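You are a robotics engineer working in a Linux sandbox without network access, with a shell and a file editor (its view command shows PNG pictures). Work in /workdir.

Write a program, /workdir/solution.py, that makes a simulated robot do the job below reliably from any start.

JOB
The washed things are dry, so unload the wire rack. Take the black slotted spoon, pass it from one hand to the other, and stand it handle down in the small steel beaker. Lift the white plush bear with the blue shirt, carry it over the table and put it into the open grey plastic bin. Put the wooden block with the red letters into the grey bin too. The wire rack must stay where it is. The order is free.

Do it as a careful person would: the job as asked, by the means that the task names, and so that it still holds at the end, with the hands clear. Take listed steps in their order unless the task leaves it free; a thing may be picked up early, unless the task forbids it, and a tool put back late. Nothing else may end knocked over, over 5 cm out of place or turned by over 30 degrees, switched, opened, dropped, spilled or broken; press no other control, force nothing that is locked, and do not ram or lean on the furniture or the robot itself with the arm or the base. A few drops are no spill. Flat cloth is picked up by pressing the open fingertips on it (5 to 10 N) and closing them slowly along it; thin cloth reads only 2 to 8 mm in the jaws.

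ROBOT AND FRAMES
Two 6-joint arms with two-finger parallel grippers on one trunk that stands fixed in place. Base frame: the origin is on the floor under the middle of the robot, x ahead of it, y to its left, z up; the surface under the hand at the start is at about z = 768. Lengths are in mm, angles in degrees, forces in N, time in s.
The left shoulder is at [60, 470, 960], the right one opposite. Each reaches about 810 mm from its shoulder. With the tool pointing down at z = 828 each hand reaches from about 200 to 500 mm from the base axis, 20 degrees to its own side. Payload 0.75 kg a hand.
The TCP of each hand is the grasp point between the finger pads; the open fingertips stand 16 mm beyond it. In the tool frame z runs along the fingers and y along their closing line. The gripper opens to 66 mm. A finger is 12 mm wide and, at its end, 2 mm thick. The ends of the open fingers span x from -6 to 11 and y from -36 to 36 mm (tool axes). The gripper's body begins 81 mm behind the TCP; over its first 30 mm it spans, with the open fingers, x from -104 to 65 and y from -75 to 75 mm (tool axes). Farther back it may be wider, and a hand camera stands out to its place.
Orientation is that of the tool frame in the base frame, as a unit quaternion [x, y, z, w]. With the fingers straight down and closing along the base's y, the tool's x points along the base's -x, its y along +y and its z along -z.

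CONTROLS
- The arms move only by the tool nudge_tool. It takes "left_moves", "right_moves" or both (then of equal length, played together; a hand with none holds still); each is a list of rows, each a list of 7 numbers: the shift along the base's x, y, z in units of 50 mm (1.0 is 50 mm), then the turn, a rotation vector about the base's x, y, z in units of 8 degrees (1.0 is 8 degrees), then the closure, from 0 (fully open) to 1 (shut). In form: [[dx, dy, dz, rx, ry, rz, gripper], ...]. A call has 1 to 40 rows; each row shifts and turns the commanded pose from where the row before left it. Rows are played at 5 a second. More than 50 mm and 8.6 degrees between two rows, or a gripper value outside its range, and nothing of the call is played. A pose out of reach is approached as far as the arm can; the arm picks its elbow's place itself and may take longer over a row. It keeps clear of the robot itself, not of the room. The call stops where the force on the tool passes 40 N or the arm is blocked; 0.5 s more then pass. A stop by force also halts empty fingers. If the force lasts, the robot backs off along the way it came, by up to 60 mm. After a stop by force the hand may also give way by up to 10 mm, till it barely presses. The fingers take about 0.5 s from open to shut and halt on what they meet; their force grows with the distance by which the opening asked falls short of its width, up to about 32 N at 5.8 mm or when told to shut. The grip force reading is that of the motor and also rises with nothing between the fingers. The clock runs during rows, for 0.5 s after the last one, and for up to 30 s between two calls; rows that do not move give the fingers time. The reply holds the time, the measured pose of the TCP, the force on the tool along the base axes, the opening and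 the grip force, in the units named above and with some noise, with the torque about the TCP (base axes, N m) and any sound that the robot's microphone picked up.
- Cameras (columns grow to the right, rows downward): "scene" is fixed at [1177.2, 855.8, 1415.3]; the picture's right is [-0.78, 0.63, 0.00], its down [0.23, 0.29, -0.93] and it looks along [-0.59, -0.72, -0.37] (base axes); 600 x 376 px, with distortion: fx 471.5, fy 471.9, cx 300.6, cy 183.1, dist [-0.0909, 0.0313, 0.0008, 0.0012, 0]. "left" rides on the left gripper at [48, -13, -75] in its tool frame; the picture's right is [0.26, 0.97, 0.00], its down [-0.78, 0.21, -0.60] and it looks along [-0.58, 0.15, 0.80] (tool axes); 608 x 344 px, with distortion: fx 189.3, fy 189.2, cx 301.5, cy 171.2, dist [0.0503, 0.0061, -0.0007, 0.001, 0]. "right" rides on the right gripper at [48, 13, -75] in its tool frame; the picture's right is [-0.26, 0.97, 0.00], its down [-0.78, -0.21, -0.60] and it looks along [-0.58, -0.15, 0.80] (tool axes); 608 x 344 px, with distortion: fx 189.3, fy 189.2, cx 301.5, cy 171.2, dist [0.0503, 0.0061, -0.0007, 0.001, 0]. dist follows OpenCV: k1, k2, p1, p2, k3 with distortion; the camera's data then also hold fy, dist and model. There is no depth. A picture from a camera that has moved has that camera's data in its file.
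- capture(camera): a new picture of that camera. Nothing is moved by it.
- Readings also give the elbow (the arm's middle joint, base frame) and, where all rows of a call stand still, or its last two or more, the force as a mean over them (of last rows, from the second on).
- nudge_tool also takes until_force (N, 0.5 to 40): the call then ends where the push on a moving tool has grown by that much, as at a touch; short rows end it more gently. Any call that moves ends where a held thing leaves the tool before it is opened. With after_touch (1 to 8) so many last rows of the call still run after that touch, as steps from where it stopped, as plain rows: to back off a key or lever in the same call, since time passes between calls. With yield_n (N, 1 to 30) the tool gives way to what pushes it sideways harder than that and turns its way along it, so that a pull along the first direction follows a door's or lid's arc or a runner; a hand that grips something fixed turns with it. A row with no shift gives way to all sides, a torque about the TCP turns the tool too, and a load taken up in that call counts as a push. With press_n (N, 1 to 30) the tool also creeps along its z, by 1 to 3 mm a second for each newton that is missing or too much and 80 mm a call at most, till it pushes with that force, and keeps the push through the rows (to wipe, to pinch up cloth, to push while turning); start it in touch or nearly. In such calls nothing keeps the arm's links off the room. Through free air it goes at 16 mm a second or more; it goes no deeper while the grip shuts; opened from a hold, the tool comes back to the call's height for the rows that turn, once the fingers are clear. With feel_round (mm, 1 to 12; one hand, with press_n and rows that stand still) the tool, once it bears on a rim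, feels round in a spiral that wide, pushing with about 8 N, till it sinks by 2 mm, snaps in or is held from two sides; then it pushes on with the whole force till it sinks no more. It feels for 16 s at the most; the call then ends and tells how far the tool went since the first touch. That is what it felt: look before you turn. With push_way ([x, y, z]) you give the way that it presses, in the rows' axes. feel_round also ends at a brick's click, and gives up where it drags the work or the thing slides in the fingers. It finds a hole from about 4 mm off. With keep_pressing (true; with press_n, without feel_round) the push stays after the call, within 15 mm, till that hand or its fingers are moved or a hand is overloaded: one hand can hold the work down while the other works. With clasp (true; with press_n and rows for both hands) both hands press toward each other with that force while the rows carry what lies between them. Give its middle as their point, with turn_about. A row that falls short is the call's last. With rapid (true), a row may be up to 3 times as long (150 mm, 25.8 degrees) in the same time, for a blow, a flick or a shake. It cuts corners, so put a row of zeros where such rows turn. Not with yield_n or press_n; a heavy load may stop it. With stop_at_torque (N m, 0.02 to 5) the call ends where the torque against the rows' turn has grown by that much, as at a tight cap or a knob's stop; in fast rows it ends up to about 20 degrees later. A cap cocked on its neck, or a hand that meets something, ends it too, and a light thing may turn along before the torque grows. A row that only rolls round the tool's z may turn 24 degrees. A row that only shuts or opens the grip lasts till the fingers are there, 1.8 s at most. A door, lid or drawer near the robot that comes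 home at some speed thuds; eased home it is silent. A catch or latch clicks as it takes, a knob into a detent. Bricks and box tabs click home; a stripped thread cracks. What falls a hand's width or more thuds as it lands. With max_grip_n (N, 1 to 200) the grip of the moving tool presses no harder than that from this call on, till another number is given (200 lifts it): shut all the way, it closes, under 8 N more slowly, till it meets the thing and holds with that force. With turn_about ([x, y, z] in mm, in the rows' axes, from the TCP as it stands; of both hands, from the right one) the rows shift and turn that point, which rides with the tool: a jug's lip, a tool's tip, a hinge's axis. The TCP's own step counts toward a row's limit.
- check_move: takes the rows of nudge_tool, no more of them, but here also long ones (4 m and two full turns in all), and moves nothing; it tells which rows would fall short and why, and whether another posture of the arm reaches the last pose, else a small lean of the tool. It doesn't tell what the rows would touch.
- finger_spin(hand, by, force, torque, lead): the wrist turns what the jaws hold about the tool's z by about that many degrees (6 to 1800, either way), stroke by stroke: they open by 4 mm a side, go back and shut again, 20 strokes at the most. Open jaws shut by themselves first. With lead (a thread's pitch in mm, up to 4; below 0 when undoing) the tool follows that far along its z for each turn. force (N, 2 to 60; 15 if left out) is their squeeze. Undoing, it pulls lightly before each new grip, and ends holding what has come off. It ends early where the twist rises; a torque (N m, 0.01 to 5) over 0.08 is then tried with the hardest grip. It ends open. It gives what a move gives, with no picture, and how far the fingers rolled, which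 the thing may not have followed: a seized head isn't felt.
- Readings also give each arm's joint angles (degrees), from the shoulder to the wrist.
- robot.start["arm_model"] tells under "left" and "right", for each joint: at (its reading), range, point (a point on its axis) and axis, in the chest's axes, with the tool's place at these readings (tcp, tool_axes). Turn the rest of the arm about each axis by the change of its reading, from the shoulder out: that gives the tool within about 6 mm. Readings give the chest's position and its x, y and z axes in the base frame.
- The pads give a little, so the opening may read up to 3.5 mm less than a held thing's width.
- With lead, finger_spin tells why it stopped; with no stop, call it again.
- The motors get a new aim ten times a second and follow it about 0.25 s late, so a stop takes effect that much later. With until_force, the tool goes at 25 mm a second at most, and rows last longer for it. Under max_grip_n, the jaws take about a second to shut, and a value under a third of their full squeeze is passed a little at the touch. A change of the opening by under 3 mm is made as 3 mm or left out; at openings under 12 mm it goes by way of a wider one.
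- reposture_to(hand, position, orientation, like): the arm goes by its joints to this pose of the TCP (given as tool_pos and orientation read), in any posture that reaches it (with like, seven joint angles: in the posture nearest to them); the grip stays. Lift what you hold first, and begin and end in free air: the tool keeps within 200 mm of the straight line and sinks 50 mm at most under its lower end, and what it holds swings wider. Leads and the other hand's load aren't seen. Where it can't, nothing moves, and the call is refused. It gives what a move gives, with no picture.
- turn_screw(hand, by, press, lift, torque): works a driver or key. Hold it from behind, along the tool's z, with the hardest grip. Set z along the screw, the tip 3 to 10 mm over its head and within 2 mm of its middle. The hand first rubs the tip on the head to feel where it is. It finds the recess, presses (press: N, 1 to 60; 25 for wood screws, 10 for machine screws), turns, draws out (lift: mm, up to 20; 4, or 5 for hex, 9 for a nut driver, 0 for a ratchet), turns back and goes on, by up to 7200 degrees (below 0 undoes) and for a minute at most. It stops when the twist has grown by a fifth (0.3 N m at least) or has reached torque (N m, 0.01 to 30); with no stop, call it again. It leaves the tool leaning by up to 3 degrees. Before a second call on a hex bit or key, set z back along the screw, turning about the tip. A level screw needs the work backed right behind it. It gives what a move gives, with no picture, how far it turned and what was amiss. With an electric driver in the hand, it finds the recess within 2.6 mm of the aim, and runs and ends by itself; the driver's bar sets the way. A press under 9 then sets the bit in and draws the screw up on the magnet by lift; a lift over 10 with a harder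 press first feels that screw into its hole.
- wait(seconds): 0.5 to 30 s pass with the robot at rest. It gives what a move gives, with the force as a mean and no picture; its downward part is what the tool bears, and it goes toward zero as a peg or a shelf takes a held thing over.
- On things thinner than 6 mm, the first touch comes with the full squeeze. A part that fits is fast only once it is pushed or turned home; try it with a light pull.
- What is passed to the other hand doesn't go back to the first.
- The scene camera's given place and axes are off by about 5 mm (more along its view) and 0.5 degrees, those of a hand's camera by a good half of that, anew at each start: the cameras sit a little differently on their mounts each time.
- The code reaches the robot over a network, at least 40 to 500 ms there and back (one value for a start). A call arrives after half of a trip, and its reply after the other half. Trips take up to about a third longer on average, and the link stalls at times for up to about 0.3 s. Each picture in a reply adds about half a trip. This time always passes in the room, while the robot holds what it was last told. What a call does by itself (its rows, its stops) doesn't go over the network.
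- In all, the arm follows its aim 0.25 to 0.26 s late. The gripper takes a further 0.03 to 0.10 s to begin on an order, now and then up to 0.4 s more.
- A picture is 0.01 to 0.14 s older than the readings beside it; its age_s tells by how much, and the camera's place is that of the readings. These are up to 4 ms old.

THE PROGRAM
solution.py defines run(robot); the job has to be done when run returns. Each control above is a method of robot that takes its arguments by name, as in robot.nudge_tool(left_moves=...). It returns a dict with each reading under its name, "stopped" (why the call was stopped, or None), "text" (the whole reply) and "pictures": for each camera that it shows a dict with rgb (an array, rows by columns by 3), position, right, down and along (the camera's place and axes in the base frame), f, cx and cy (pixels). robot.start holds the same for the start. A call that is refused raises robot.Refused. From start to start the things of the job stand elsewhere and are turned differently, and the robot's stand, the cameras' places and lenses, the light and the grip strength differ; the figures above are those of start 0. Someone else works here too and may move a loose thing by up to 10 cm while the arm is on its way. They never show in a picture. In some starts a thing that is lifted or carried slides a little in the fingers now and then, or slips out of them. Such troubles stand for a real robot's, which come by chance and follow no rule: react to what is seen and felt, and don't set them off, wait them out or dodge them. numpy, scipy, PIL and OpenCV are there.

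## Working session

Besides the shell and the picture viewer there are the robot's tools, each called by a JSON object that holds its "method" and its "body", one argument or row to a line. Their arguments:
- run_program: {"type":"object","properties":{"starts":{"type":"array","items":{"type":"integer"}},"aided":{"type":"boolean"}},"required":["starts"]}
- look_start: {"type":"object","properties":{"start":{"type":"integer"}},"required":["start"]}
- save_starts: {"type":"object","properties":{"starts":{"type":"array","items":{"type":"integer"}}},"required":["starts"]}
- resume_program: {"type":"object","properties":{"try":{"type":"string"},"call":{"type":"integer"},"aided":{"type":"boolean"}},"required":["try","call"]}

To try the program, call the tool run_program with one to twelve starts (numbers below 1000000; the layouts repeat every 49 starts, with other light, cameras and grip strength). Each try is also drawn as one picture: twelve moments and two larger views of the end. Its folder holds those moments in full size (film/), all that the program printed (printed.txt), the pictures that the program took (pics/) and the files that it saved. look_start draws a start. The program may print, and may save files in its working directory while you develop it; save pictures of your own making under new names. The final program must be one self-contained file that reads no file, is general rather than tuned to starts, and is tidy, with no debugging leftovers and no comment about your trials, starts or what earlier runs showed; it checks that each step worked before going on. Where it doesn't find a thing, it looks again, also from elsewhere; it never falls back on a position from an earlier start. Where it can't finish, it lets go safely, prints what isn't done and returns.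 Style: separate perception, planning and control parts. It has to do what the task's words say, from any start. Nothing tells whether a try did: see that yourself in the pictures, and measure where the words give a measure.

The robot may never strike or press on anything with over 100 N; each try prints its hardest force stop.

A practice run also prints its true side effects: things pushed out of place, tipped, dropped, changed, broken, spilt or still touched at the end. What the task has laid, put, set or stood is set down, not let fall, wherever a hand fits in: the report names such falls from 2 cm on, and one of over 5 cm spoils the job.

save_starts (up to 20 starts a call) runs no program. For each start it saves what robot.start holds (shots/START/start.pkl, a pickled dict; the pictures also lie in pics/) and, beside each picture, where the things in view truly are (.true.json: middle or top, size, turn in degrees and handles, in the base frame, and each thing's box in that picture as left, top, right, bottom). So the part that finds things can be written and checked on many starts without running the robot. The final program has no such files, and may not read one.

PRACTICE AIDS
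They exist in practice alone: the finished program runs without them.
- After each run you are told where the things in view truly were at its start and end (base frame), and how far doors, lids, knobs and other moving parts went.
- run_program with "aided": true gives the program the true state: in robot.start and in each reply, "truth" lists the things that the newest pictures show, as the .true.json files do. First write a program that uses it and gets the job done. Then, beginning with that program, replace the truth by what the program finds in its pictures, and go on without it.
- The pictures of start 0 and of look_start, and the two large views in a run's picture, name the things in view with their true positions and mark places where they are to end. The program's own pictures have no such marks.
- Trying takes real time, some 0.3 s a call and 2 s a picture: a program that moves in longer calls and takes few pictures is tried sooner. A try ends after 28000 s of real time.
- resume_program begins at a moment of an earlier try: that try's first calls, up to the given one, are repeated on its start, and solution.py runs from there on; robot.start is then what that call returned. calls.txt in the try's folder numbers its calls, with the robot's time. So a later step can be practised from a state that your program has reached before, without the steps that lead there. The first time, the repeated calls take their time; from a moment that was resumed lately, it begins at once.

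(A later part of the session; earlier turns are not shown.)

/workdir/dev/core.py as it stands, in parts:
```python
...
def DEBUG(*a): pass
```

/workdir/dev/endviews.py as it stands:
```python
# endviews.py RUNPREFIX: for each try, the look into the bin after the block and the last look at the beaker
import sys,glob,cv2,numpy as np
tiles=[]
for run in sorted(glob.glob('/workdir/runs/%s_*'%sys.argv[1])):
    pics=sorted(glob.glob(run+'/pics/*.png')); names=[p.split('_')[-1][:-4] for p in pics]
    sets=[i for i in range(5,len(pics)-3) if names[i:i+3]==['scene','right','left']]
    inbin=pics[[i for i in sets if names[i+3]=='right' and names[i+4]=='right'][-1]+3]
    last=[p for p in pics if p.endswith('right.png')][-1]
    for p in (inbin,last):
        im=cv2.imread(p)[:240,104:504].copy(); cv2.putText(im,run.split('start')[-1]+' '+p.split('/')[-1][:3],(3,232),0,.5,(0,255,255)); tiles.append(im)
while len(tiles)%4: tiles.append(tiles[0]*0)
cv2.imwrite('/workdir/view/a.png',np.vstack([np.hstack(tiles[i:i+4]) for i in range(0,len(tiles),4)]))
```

{"method": "run_program", "body": {
  "starts": [2037,2038,2039,2040,2041,2042,2043,2044,2045,2046,2047,2048]
}}

```text
start 2037: the program ran to its end; ended at 244 s after 114 calls; force stops 0; side effects: none; picture: runs/044_start2037/film.png
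truly, at the start (base frame, mm): slotted spoon middle [291.0, -146.0, 779.0], turned -84.0 degrees; steel beaker top [494.0, 97.0, 771.0], turned -74.0 degrees; plush toy middle [476.0, -224.0, 802.0]; grey toy bin top [341.0, -566.0, 772.0], turned -108.0 degrees; letter block middle [482.0, -85.0, 785.0], turned -90.0 degrees; wire rack middle [422.0, -165.0, 823.0], turned -91.0 degrees; grey toy bin middle [341.0, -566.0, 805.0], turned -108.0 degrees; steel beaker middle [494.0, 97.0, 818.0], turned -74.0 degrees
truly, at the end (base frame, mm): slotted spoon middle [479.0, 107.0, 870.0], turned 174.0 degrees; steel beaker top [494.0, 97.0, 771.0], turned -74.0 degrees; plush toy middle [348.0, -558.0, 802.0]; letter block middle [316.0, -655.0, 789.0], turned 162.0 degrees; steel beaker middle [494.0, 97.0, 818.0], turned -74.0 degrees; wire rack middle [422.0, -165.0, 823.0], turned -91.0 degrees; network plug A middle [761.0, 243.0, 774.0], turned 110.0 degrees
truly, parts that move: latch of network plug A turns from 0 (shut) to 4 (open) degrees: -0 at the start, -0 to -0 on the way, -0 at the end
All done.

start 2038: the program ran to its end; ended at 259 s after 114 calls; force stops 0; side effects: none; picture: runs/044_start2038/film.png
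truly, at the start (base frame, mm): slotted spoon middle [341.0, -96.0, 779.0], turned -84.0 degrees; steel beaker top [477.0, 211.0, 771.0], turned 125.0 degrees; plush toy middle [526.0, -174.0, 802.0]; letter block middle [532.0, -35.0, 785.0], turned -90.0 degrees; steel beaker middle [477.0, 211.0, 818.0], turned 125.0 degrees; wire rack middle [472.0, -115.0, 823.0], turned -91.0 degrees
truly, at the end (base frame, mm): slotted spoon middle [456.0, 214.0, 869.0], turned 61.0 degrees; steel beaker top [477.0, 211.0, 771.0], turned 125.0 degrees; plush toy middle [558.0, -505.0, 801.0]; letter block middle [480.0, -455.0, 789.0], turned 60.0 degrees; steel beaker middle [477.0, 211.0, 818.0], turned 125.0 degrees; wire rack middle [472.0, -115.0, 823.0], turned -91.0 degrees
truly, parts that move: latch of network plug A turns from 0 (shut) to 4 (open) degrees: -0 at the start, -0 to -0 on the way, -0 at the end
All done.

start 2039: the program ran to its end; ended at 265 s after 116 calls; force stops 0; side effects: none; picture: runs/044_start2039/film.png
truly, at the start (base frame, mm): slotted spoon middle [341.0, -146.0, 779.0], turned -84.0 degrees; steel beaker top [511.0, 132.0, 771.0], turned 4.0 degrees; plush toy middle [526.0, -224.0, 802.0]; grey toy bin top [550.0, -567.0, 772.0], turned 121.0 degrees; letter block middle [532.0, -85.0, 785.0], turned -90.0 degrees; wire rack middle [472.0, -165.0, 823.0], turned -91.0 degrees; steel beaker middle [511.0, 132.0, 818.0], turned 4.0 degrees; grey toy bin middle [550.0, -567.0, 805.0], turned 121.0 degrees
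truly, at the end (base frame, mm): slotted spoon middle [499.0, 146.0, 870.0], turned -175.0 degrees; steel beaker top [511.0, 132.0, 771.0], turned 4.0 degrees; plush toy middle [549.0, -585.0, 802.0]; steel beaker middle [511.0, 132.0, 818.0], turned 4.0 degrees; wire rack middle [472.0, -165.0, 823.0], turned -91.0 degrees; latch of network plug A middle [810.0, 242.0, 782.0], turned to -0.0 degrees (shut 0.0, open 4.0); network plug A middle [811.0, 243.0, 774.0], turned 110.0 degrees
truly, parts that move: latch of network plug A turns from 0 (shut) to 4 (open) degrees: -0 at the start, -0 to -0 on the way, -0 at the end
All done.

start 2040: the program ran to its end; ended at 237 s after 120 calls; force stops 0; side effects: none; picture: runs/044_start2040/film.png
truly, at the start (base frame, mm): slotted spoon middle [291.0, -46.0, 779.0], turned -84.0 degrees; steel beaker top [396.0, 243.0, 771.0], turned 4.0 degrees; plush toy middle [476.0, -124.0, 802.0]; grey toy bin top [436.0, -470.0, 772.0], turned -118.0 degrees; letter block middle [482.0, 15.0, 785.0], turned -90.0 degrees; steel beaker middle [396.0, 243.0, 818.0], turned 4.0 degrees; wire rack middle [422.0, -65.0, 823.0], turned -91.0 degrees; grey toy bin middle [436.0, -470.0, 805.0], turned -118.0 degrees
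truly, at the end (base frame, mm): slotted spoon middle [376.0, 250.0, 869.0], turned 84.0 degrees; steel beaker top [396.0, 243.0, 771.0], turned 4.0 degrees; plush toy middle [442.0, -459.0, 802.0]; letter block middle [410.0, -561.0, 789.0], turned 149.0 degrees; steel beaker middle [396.0, 243.0, 818.0], turned 4.0 degrees; wire rack middle [422.0, -65.0, 823.0], turned -91.0 degrees
truly, parts that move: latch of network plug A turns from 0 (shut) to 4 (open) degrees: -0 at the start, -0 to -0 on the way, -0 at the end
All done.

start 2041: the program ran to its end; ended at 252 s after 112 calls; force stops 0; side effects: none; picture: runs/044_start2041/film.png
truly, at the start (base frame, mm): slotted spoon middle [341.0, -46.0, 779.0], turned -84.0 degrees; steel beaker top [425.0, 225.0, 771.0], turned -155.0 degrees; plush toy middle [526.0, -124.0, 802.0]; grey toy bin top [465.0, -415.0, 772.0], turned 145.0 degrees; letter block middle [532.0, 15.0, 785.0], turned -90.0 degrees; steel beaker middle [425.0, 225.0, 818.0], turned -155.0 degrees; wire rack middle [472.0, -65.0, 823.0], turned -91.0 degrees; grey toy bin middle [465.0, -415.0, 805.0], turned 145.0 degrees
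truly, at the end (base frame, mm): slotted spoon middle [403.0, 226.0, 869.0], turned 81.0 degrees; steel beaker top [425.0, 225.0, 771.0], turned -155.0 degrees; plush toy middle [467.0, -436.0, 801.0]; letter block middle [403.0, -362.0, 789.0], turned 56.0 degrees; steel beaker middle [425.0, 225.0, 818.0], turned -155.0 degrees; wire rack middle [472.0, -65.0, 823.0], turned -91.0 degrees
All done.

start 2042: the program ran to its end; ended at 219 s after 113 calls; force stops 0; side effects: none; picture: runs/044_start2042/film.png
truly, at the start (base frame, mm): slotted spoon middle [291.0, -46.0, 779.0], turned -84.0 degrees; steel beaker top [460.0, 300.0, 771.0], turned 135.0 degrees; plush toy middle [476.0, -124.0, 802.0]; grey toy bin top [505.0, -468.0, 772.0], turned -168.0 degrees; letter block middle [482.0, 15.0, 785.0], turned -90.0 degrees; wire rack middle [422.0, -65.0, 823.0], turned -91.0 degrees; steel beaker middle [460.0, 300.0, 818.0], turned 135.0 degrees; grey toy bin middle [505.0, -468.0, 805.0], turned -168.0 degrees
truly, at the end (base frame, mm): slotted spoon middle [439.0, 300.0, 869.0], turned 100.0 degrees; steel beaker top [460.0, 300.0, 771.0], turned 135.0 degrees; plush toy middle [509.0, -443.0, 801.0]; letter block middle [423.0, -503.0, 789.0], turned 100.0 degrees; steel beaker middle [460.0, 300.0, 818.0], turned 135.0 degrees; wire rack middle [422.0, -65.0, 823.0], turned -91.0 degrees; latch of network plug A middle [759.0, 343.0, 782.0], turned to -0.0 degrees (shut 0.0, open 4.0); network plug A middle [761.0, 343.0, 774.0], turned 110.0 degrees
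truly, parts that move: latch of network plug A turns from 0 (shut) to 4 (open) degrees: -0 at the start, -0 to -0 on the way, -0 at the end
All done.

start 2043: the program ran to its end; ended at 278 s after 113 calls; force stops 0; side effects: none; picture: runs/044_start2043/film.png
truly, at the start (base frame, mm): slotted spoon middle [291.0, -96.0, 779.0], turned -84.0 degrees; steel beaker top [404.0, 150.0, 771.0], turned -54.0 degrees; plush toy middle [476.0, -174.0, 802.0]; grey toy bin top [399.0, -499.0, 772.0], turned 112.0 degrees; letter block middle [482.0, -35.0, 785.0], turned -90.0 degrees; steel beaker middle [404.0, 150.0, 818.0], turned -54.0 degrees; wire rack middle [422.0, -115.0, 823.0], turned -91.0 degrees
truly, at the end (base frame, mm): slotted spoon middle [388.0, 163.0, 868.0], turned 52.0 degrees; steel beaker top [404.0, 150.0, 771.0], turned -54.0 degrees; plush toy middle [395.0, -513.0, 802.0]; steel beaker middle [404.0, 150.0, 818.0], turned -54.0 degrees; wire rack middle [422.0, -115.0, 823.0], turned -91.0 degrees
truly, parts that move: latch of network plug A turns from 0 (shut) to 4 (open) degrees: -0 at the start, -0 to -0 on the way, -0 at the end
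All done.

start 2044: the program ran to its end; ended at 237 s after 114 calls; force stops 0; side effects: none; picture: runs/044_start2044/film.png
truly, at the start (base frame, mm): slotted spoon middle [341.0, -96.0, 779.0], turned -84.0 degrees; steel beaker top [543.0, 188.0, 771.0], turned -86.0 degrees; plush toy middle [526.0, -174.0, 802.0]; grey toy bin top [589.0, -469.0, 772.0], turned -68.0 degrees; letter block middle [532.0, -35.0, 785.0], turned -90.0 degrees; wire rack middle [472.0, -115.0, 823.0], turned -91.0 degrees; steel beaker middle [543.0, 188.0, 818.0], turned -86.0 degrees
truly, at the end (base frame, mm): slotted spoon middle [536.0, 205.0, 873.0], turned -162.0 degrees; steel beaker top [543.0, 188.0, 771.0], turned -86.0 degrees; plush toy middle [580.0, -494.0, 801.0]; letter block middle [540.0, -402.0, 789.0], turned 23.0 degrees; steel beaker middle [543.0, 188.0, 818.0], turned -86.0 degrees; wire rack middle [472.0, -115.0, 823.0], turned -91.0 degrees; network plug A middle [811.0, 293.0, 774.0], turned 110.0 degrees
truly, parts that move: latch of network plug A turns from 0 (shut) to 4 (open) degrees: -0 at the start, -0 to -0 on the way, -0 at the end
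All done.

start 2045: the program ran to its end; ended at 259 s after 110 calls; force stops 0; side effects: none; picture: runs/044_start2045/film.png
truly, at the start (base frame, mm): slotted spoon middle [291.0, -96.0, 779.0], turned -84.0 degrees; steel beaker top [495.0, 259.0, 771.0], turned 121.0 degrees; plush toy middle [476.0, -174.0, 802.0]; grey toy bin top [472.0, -482.0, 772.0], turned -125.0 degrees; letter block middle [482.0, -35.0, 785.0], turned -90.0 degrees; wire rack middle [422.0, -115.0, 823.0], turned -91.0 degrees; steel beaker middle [495.0, 259.0, 818.0], turned 121.0 degrees
truly, at the end (base frame, mm): slotted spoon middle [475.0, 266.0, 869.0], turned 68.0 degrees; steel beaker top [495.0, 259.0, 771.0], turned 121.0 degrees; plush toy middle [466.0, -455.0, 802.0]; letter block middle [445.0, -554.0, 789.0], turned 144.0 degrees; steel beaker middle [495.0, 259.0, 818.0], turned 121.0 degrees; wire rack middle [422.0, -115.0, 823.0], turned -91.0 degrees; latch of network plug A middle [760.0, 292.0, 782.0], turned to -0.0 degrees (shut 0.0, open 4.0); network plug A middle [761.0, 293.0, 774.0], turned 110.0 degrees
truly, parts that move: latch of network plug A turns from 0 (shut) to 4 (open) degrees: -0 at the start, -0 to -0 on the way, -0 at the end
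All done.

start 2046: the program ran to its end; ended at 237 s after 114 calls; force stops 0; side effects: none; picture: runs/044_start2046/film.png
truly, at the start (base frame, mm): slotted spoon middle [291.0, -96.0, 779.0], turned -84.0 degrees; steel beaker top [397.0, 199.0, 771.0], turned 158.0 degrees; plush toy middle [476.0, -174.0, 802.0]; grey toy bin top [345.0, -472.0, 772.0], turned 88.0 degrees; letter block middle [482.0, -35.0, 785.0], turned -90.0 degrees; grey toy bin middle [345.0, -472.0, 805.0], turned 88.0 degrees; wire rack middle [422.0, -115.0, 823.0], turned -91.0 degrees; steel beaker middle [397.0, 199.0, 818.0], turned 158.0 degrees
truly, at the end (base frame, mm): slotted spoon middle [375.0, 196.0, 873.0], turned 115.0 degrees; steel beaker top [397.0, 199.0, 771.0], turned 158.0 degrees; plush toy middle [342.0, -464.0, 802.0]; steel beaker middle [397.0, 199.0, 818.0], turned 158.0 degrees; wire rack middle [422.0, -115.0, 823.0], turned -91.0 degrees
truly, parts that move: latch of network plug A turns from 0 (shut) to 4 (open) degrees: -0 at the start, -0 to -0 on the way, -0 at the end
All done.

start 2047: the program ran to its end; ended at 240 s after 122 calls; force stops 0; side effects: none; picture: runs/044_start2047/film.png
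truly, at the start (base frame, mm): slotted spoon middle [291.0, -146.0, 779.0], turned -84.0 degrees; steel beaker top [438.0, 133.0, 771.0], turned 155.0 degrees; plush toy middle [476.0, -224.0, 802.0]; grey toy bin top [534.0, -520.0, 772.0], turned -97.0 degrees; letter block middle [482.0, -85.0, 785.0], turned -90.0 degrees; steel beaker middle [438.0, 133.0, 818.0], turned 155.0 degrees; wire rack middle [422.0, -165.0, 823.0], turned -91.0 degrees
truly, at the end (base frame, mm): slotted spoon middle [426.0, 147.0, 870.0], turned 158.0 degrees; steel beaker top [438.0, 133.0, 771.0], turned 155.0 degrees; plush toy middle [534.0, -511.0, 802.0]; steel beaker middle [438.0, 133.0, 818.0], turned 155.0 degrees; wire rack middle [422.0, -165.0, 823.0], turned -91.0 degrees; latch of network plug A middle [759.0, 243.0, 782.0], turned to -0.0 degrees (shut 0.0, open 4.0); network plug A middle [761.0, 243.0, 774.0], turned 110.0 degrees
truly, parts that move: latch of network plug A turns from 0 (shut) to 4 (open) degrees: -0 at the start, -0 to -0 on the way, -0 at the end
All done.

start 2048: the program ran to its end; ended at 220 s after 116 calls; force stops 0; side effects: none; picture: runs/044_start2048/film.png
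truly, at the start (base frame, mm): slotted spoon middle [291.0, -146.0, 779.0], turned -84.0 degrees; steel beaker top [401.0, 151.0, 771.0], turned -92.0 degrees; plush toy middle [476.0, -224.0, 802.0]; grey toy bin top [423.0, -536.0, 772.0], turned -144.0 degrees; letter block middle [482.0, -85.0, 785.0], turned -90.0 degrees; steel beaker middle [401.0, 151.0, 818.0], turned -92.0 degrees; wire rack middle [422.0, -165.0, 823.0], turned -91.0 degrees; grey toy bin middle [423.0, -536.0, 805.0], turned -144.0 degrees
truly, at the end (base frame, mm): slotted spoon middle [379.0, 150.0, 873.0], turned 102.0 degrees; steel beaker top [401.0, 151.0, 771.0], turned -92.0 degrees; plush toy middle [426.0, -513.0, 801.0]; steel beaker middle [401.0, 151.0, 818.0], turned -92.0 degrees; wire rack middle [422.0, -165.0, 823.0], turned -91.0 degrees
truly, parts that move: latch of network plug A turns from 0 (shut) to 4 (open) degrees: -0 at the start, -0 to -0 on the way, -0 at the end
All done.
```

```bash
cd /workdir; python dev/endviews.py 044; cat runs/04[124]_*/printed.txt | sed 's/All done\./All done.\n/g' | sort | uniq -c; md5sum solution.py runs/044_start2048/solution.py; grep -c "DEBUG\|open(\|truth" solution.py
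```

```text
     36 
     36 All done.
52cb112954b425cbdca3fe56364c4e99  solution.py
52cb112954b425cbdca3fe56364c4e99  runs/044_start2048/solution.py
0
```

View /workdir/view/a.png

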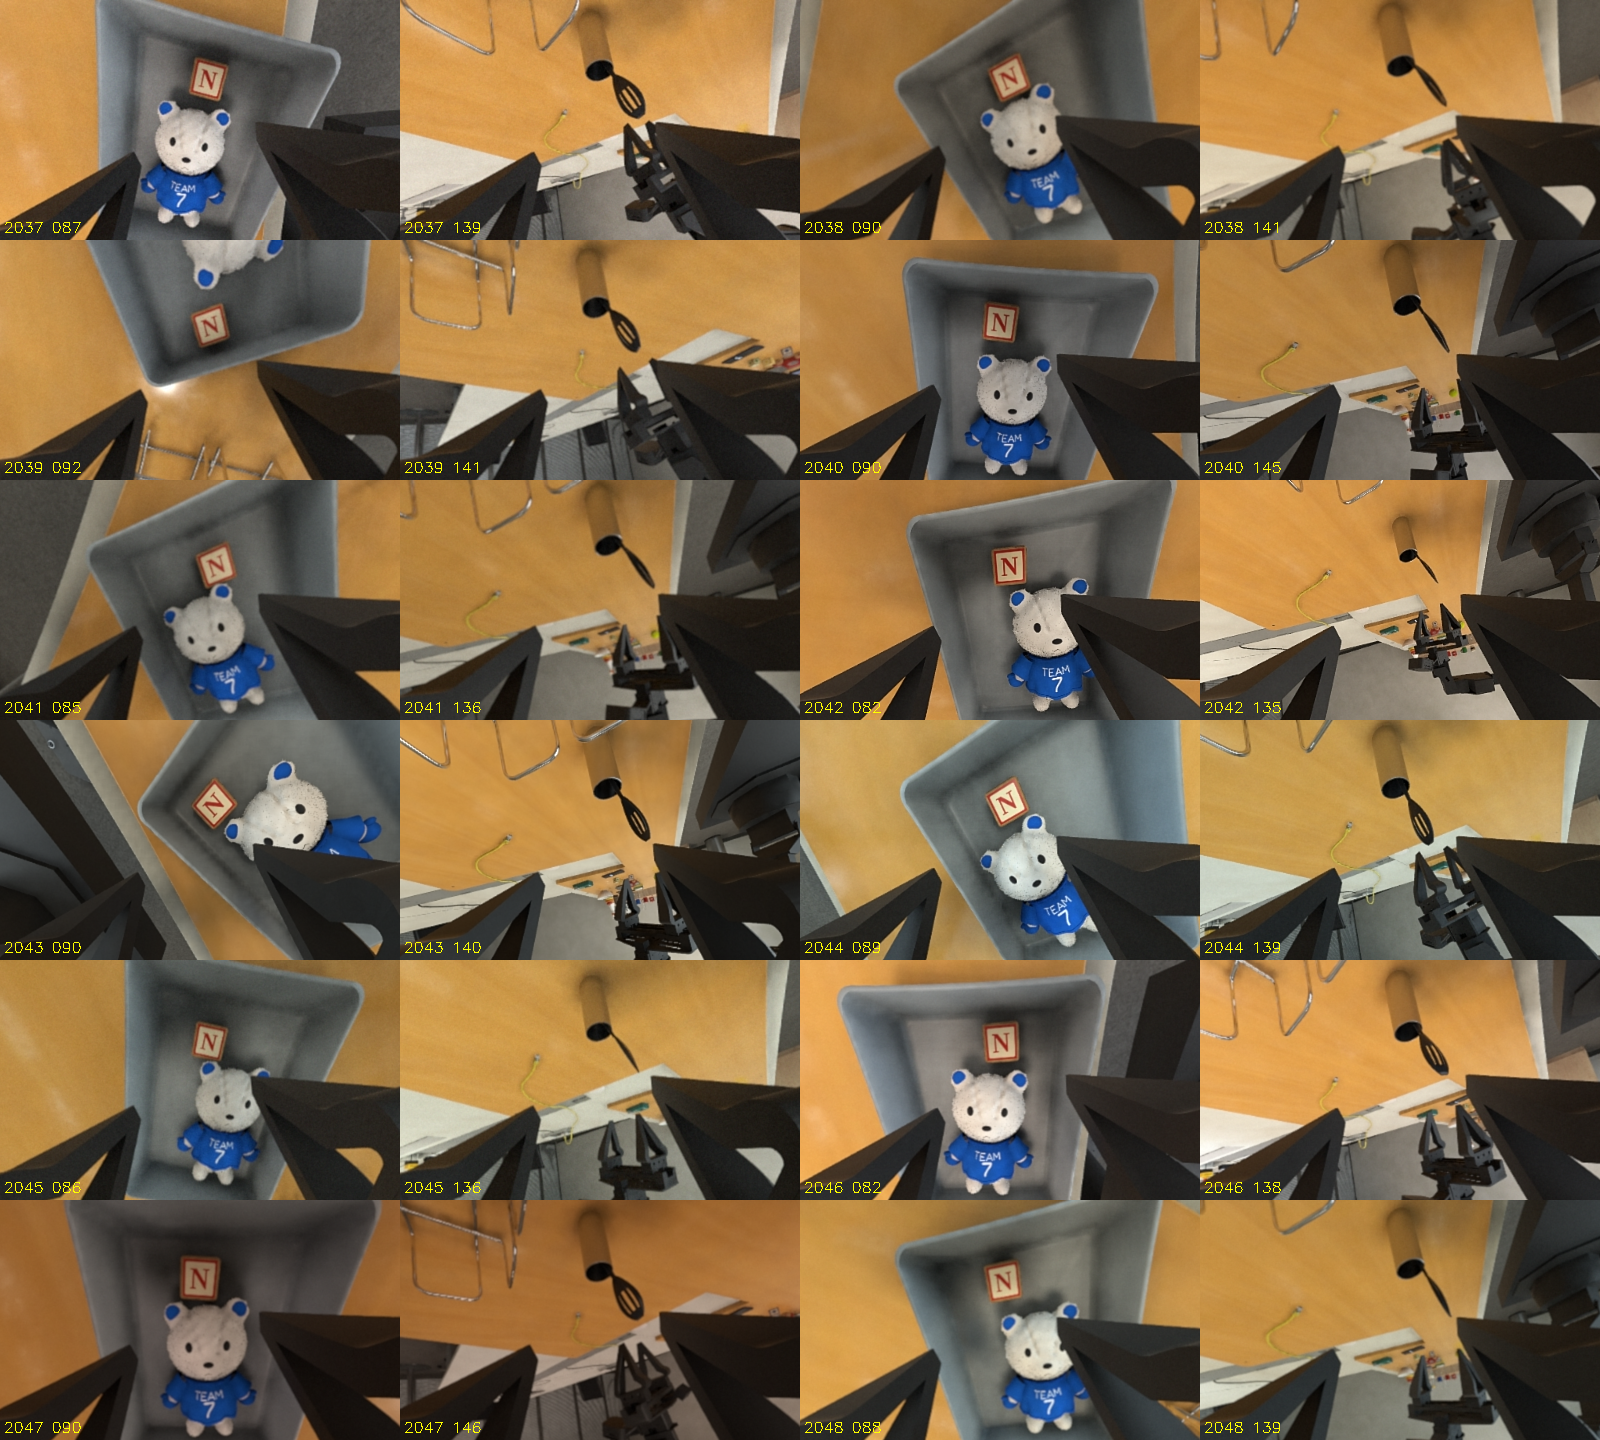

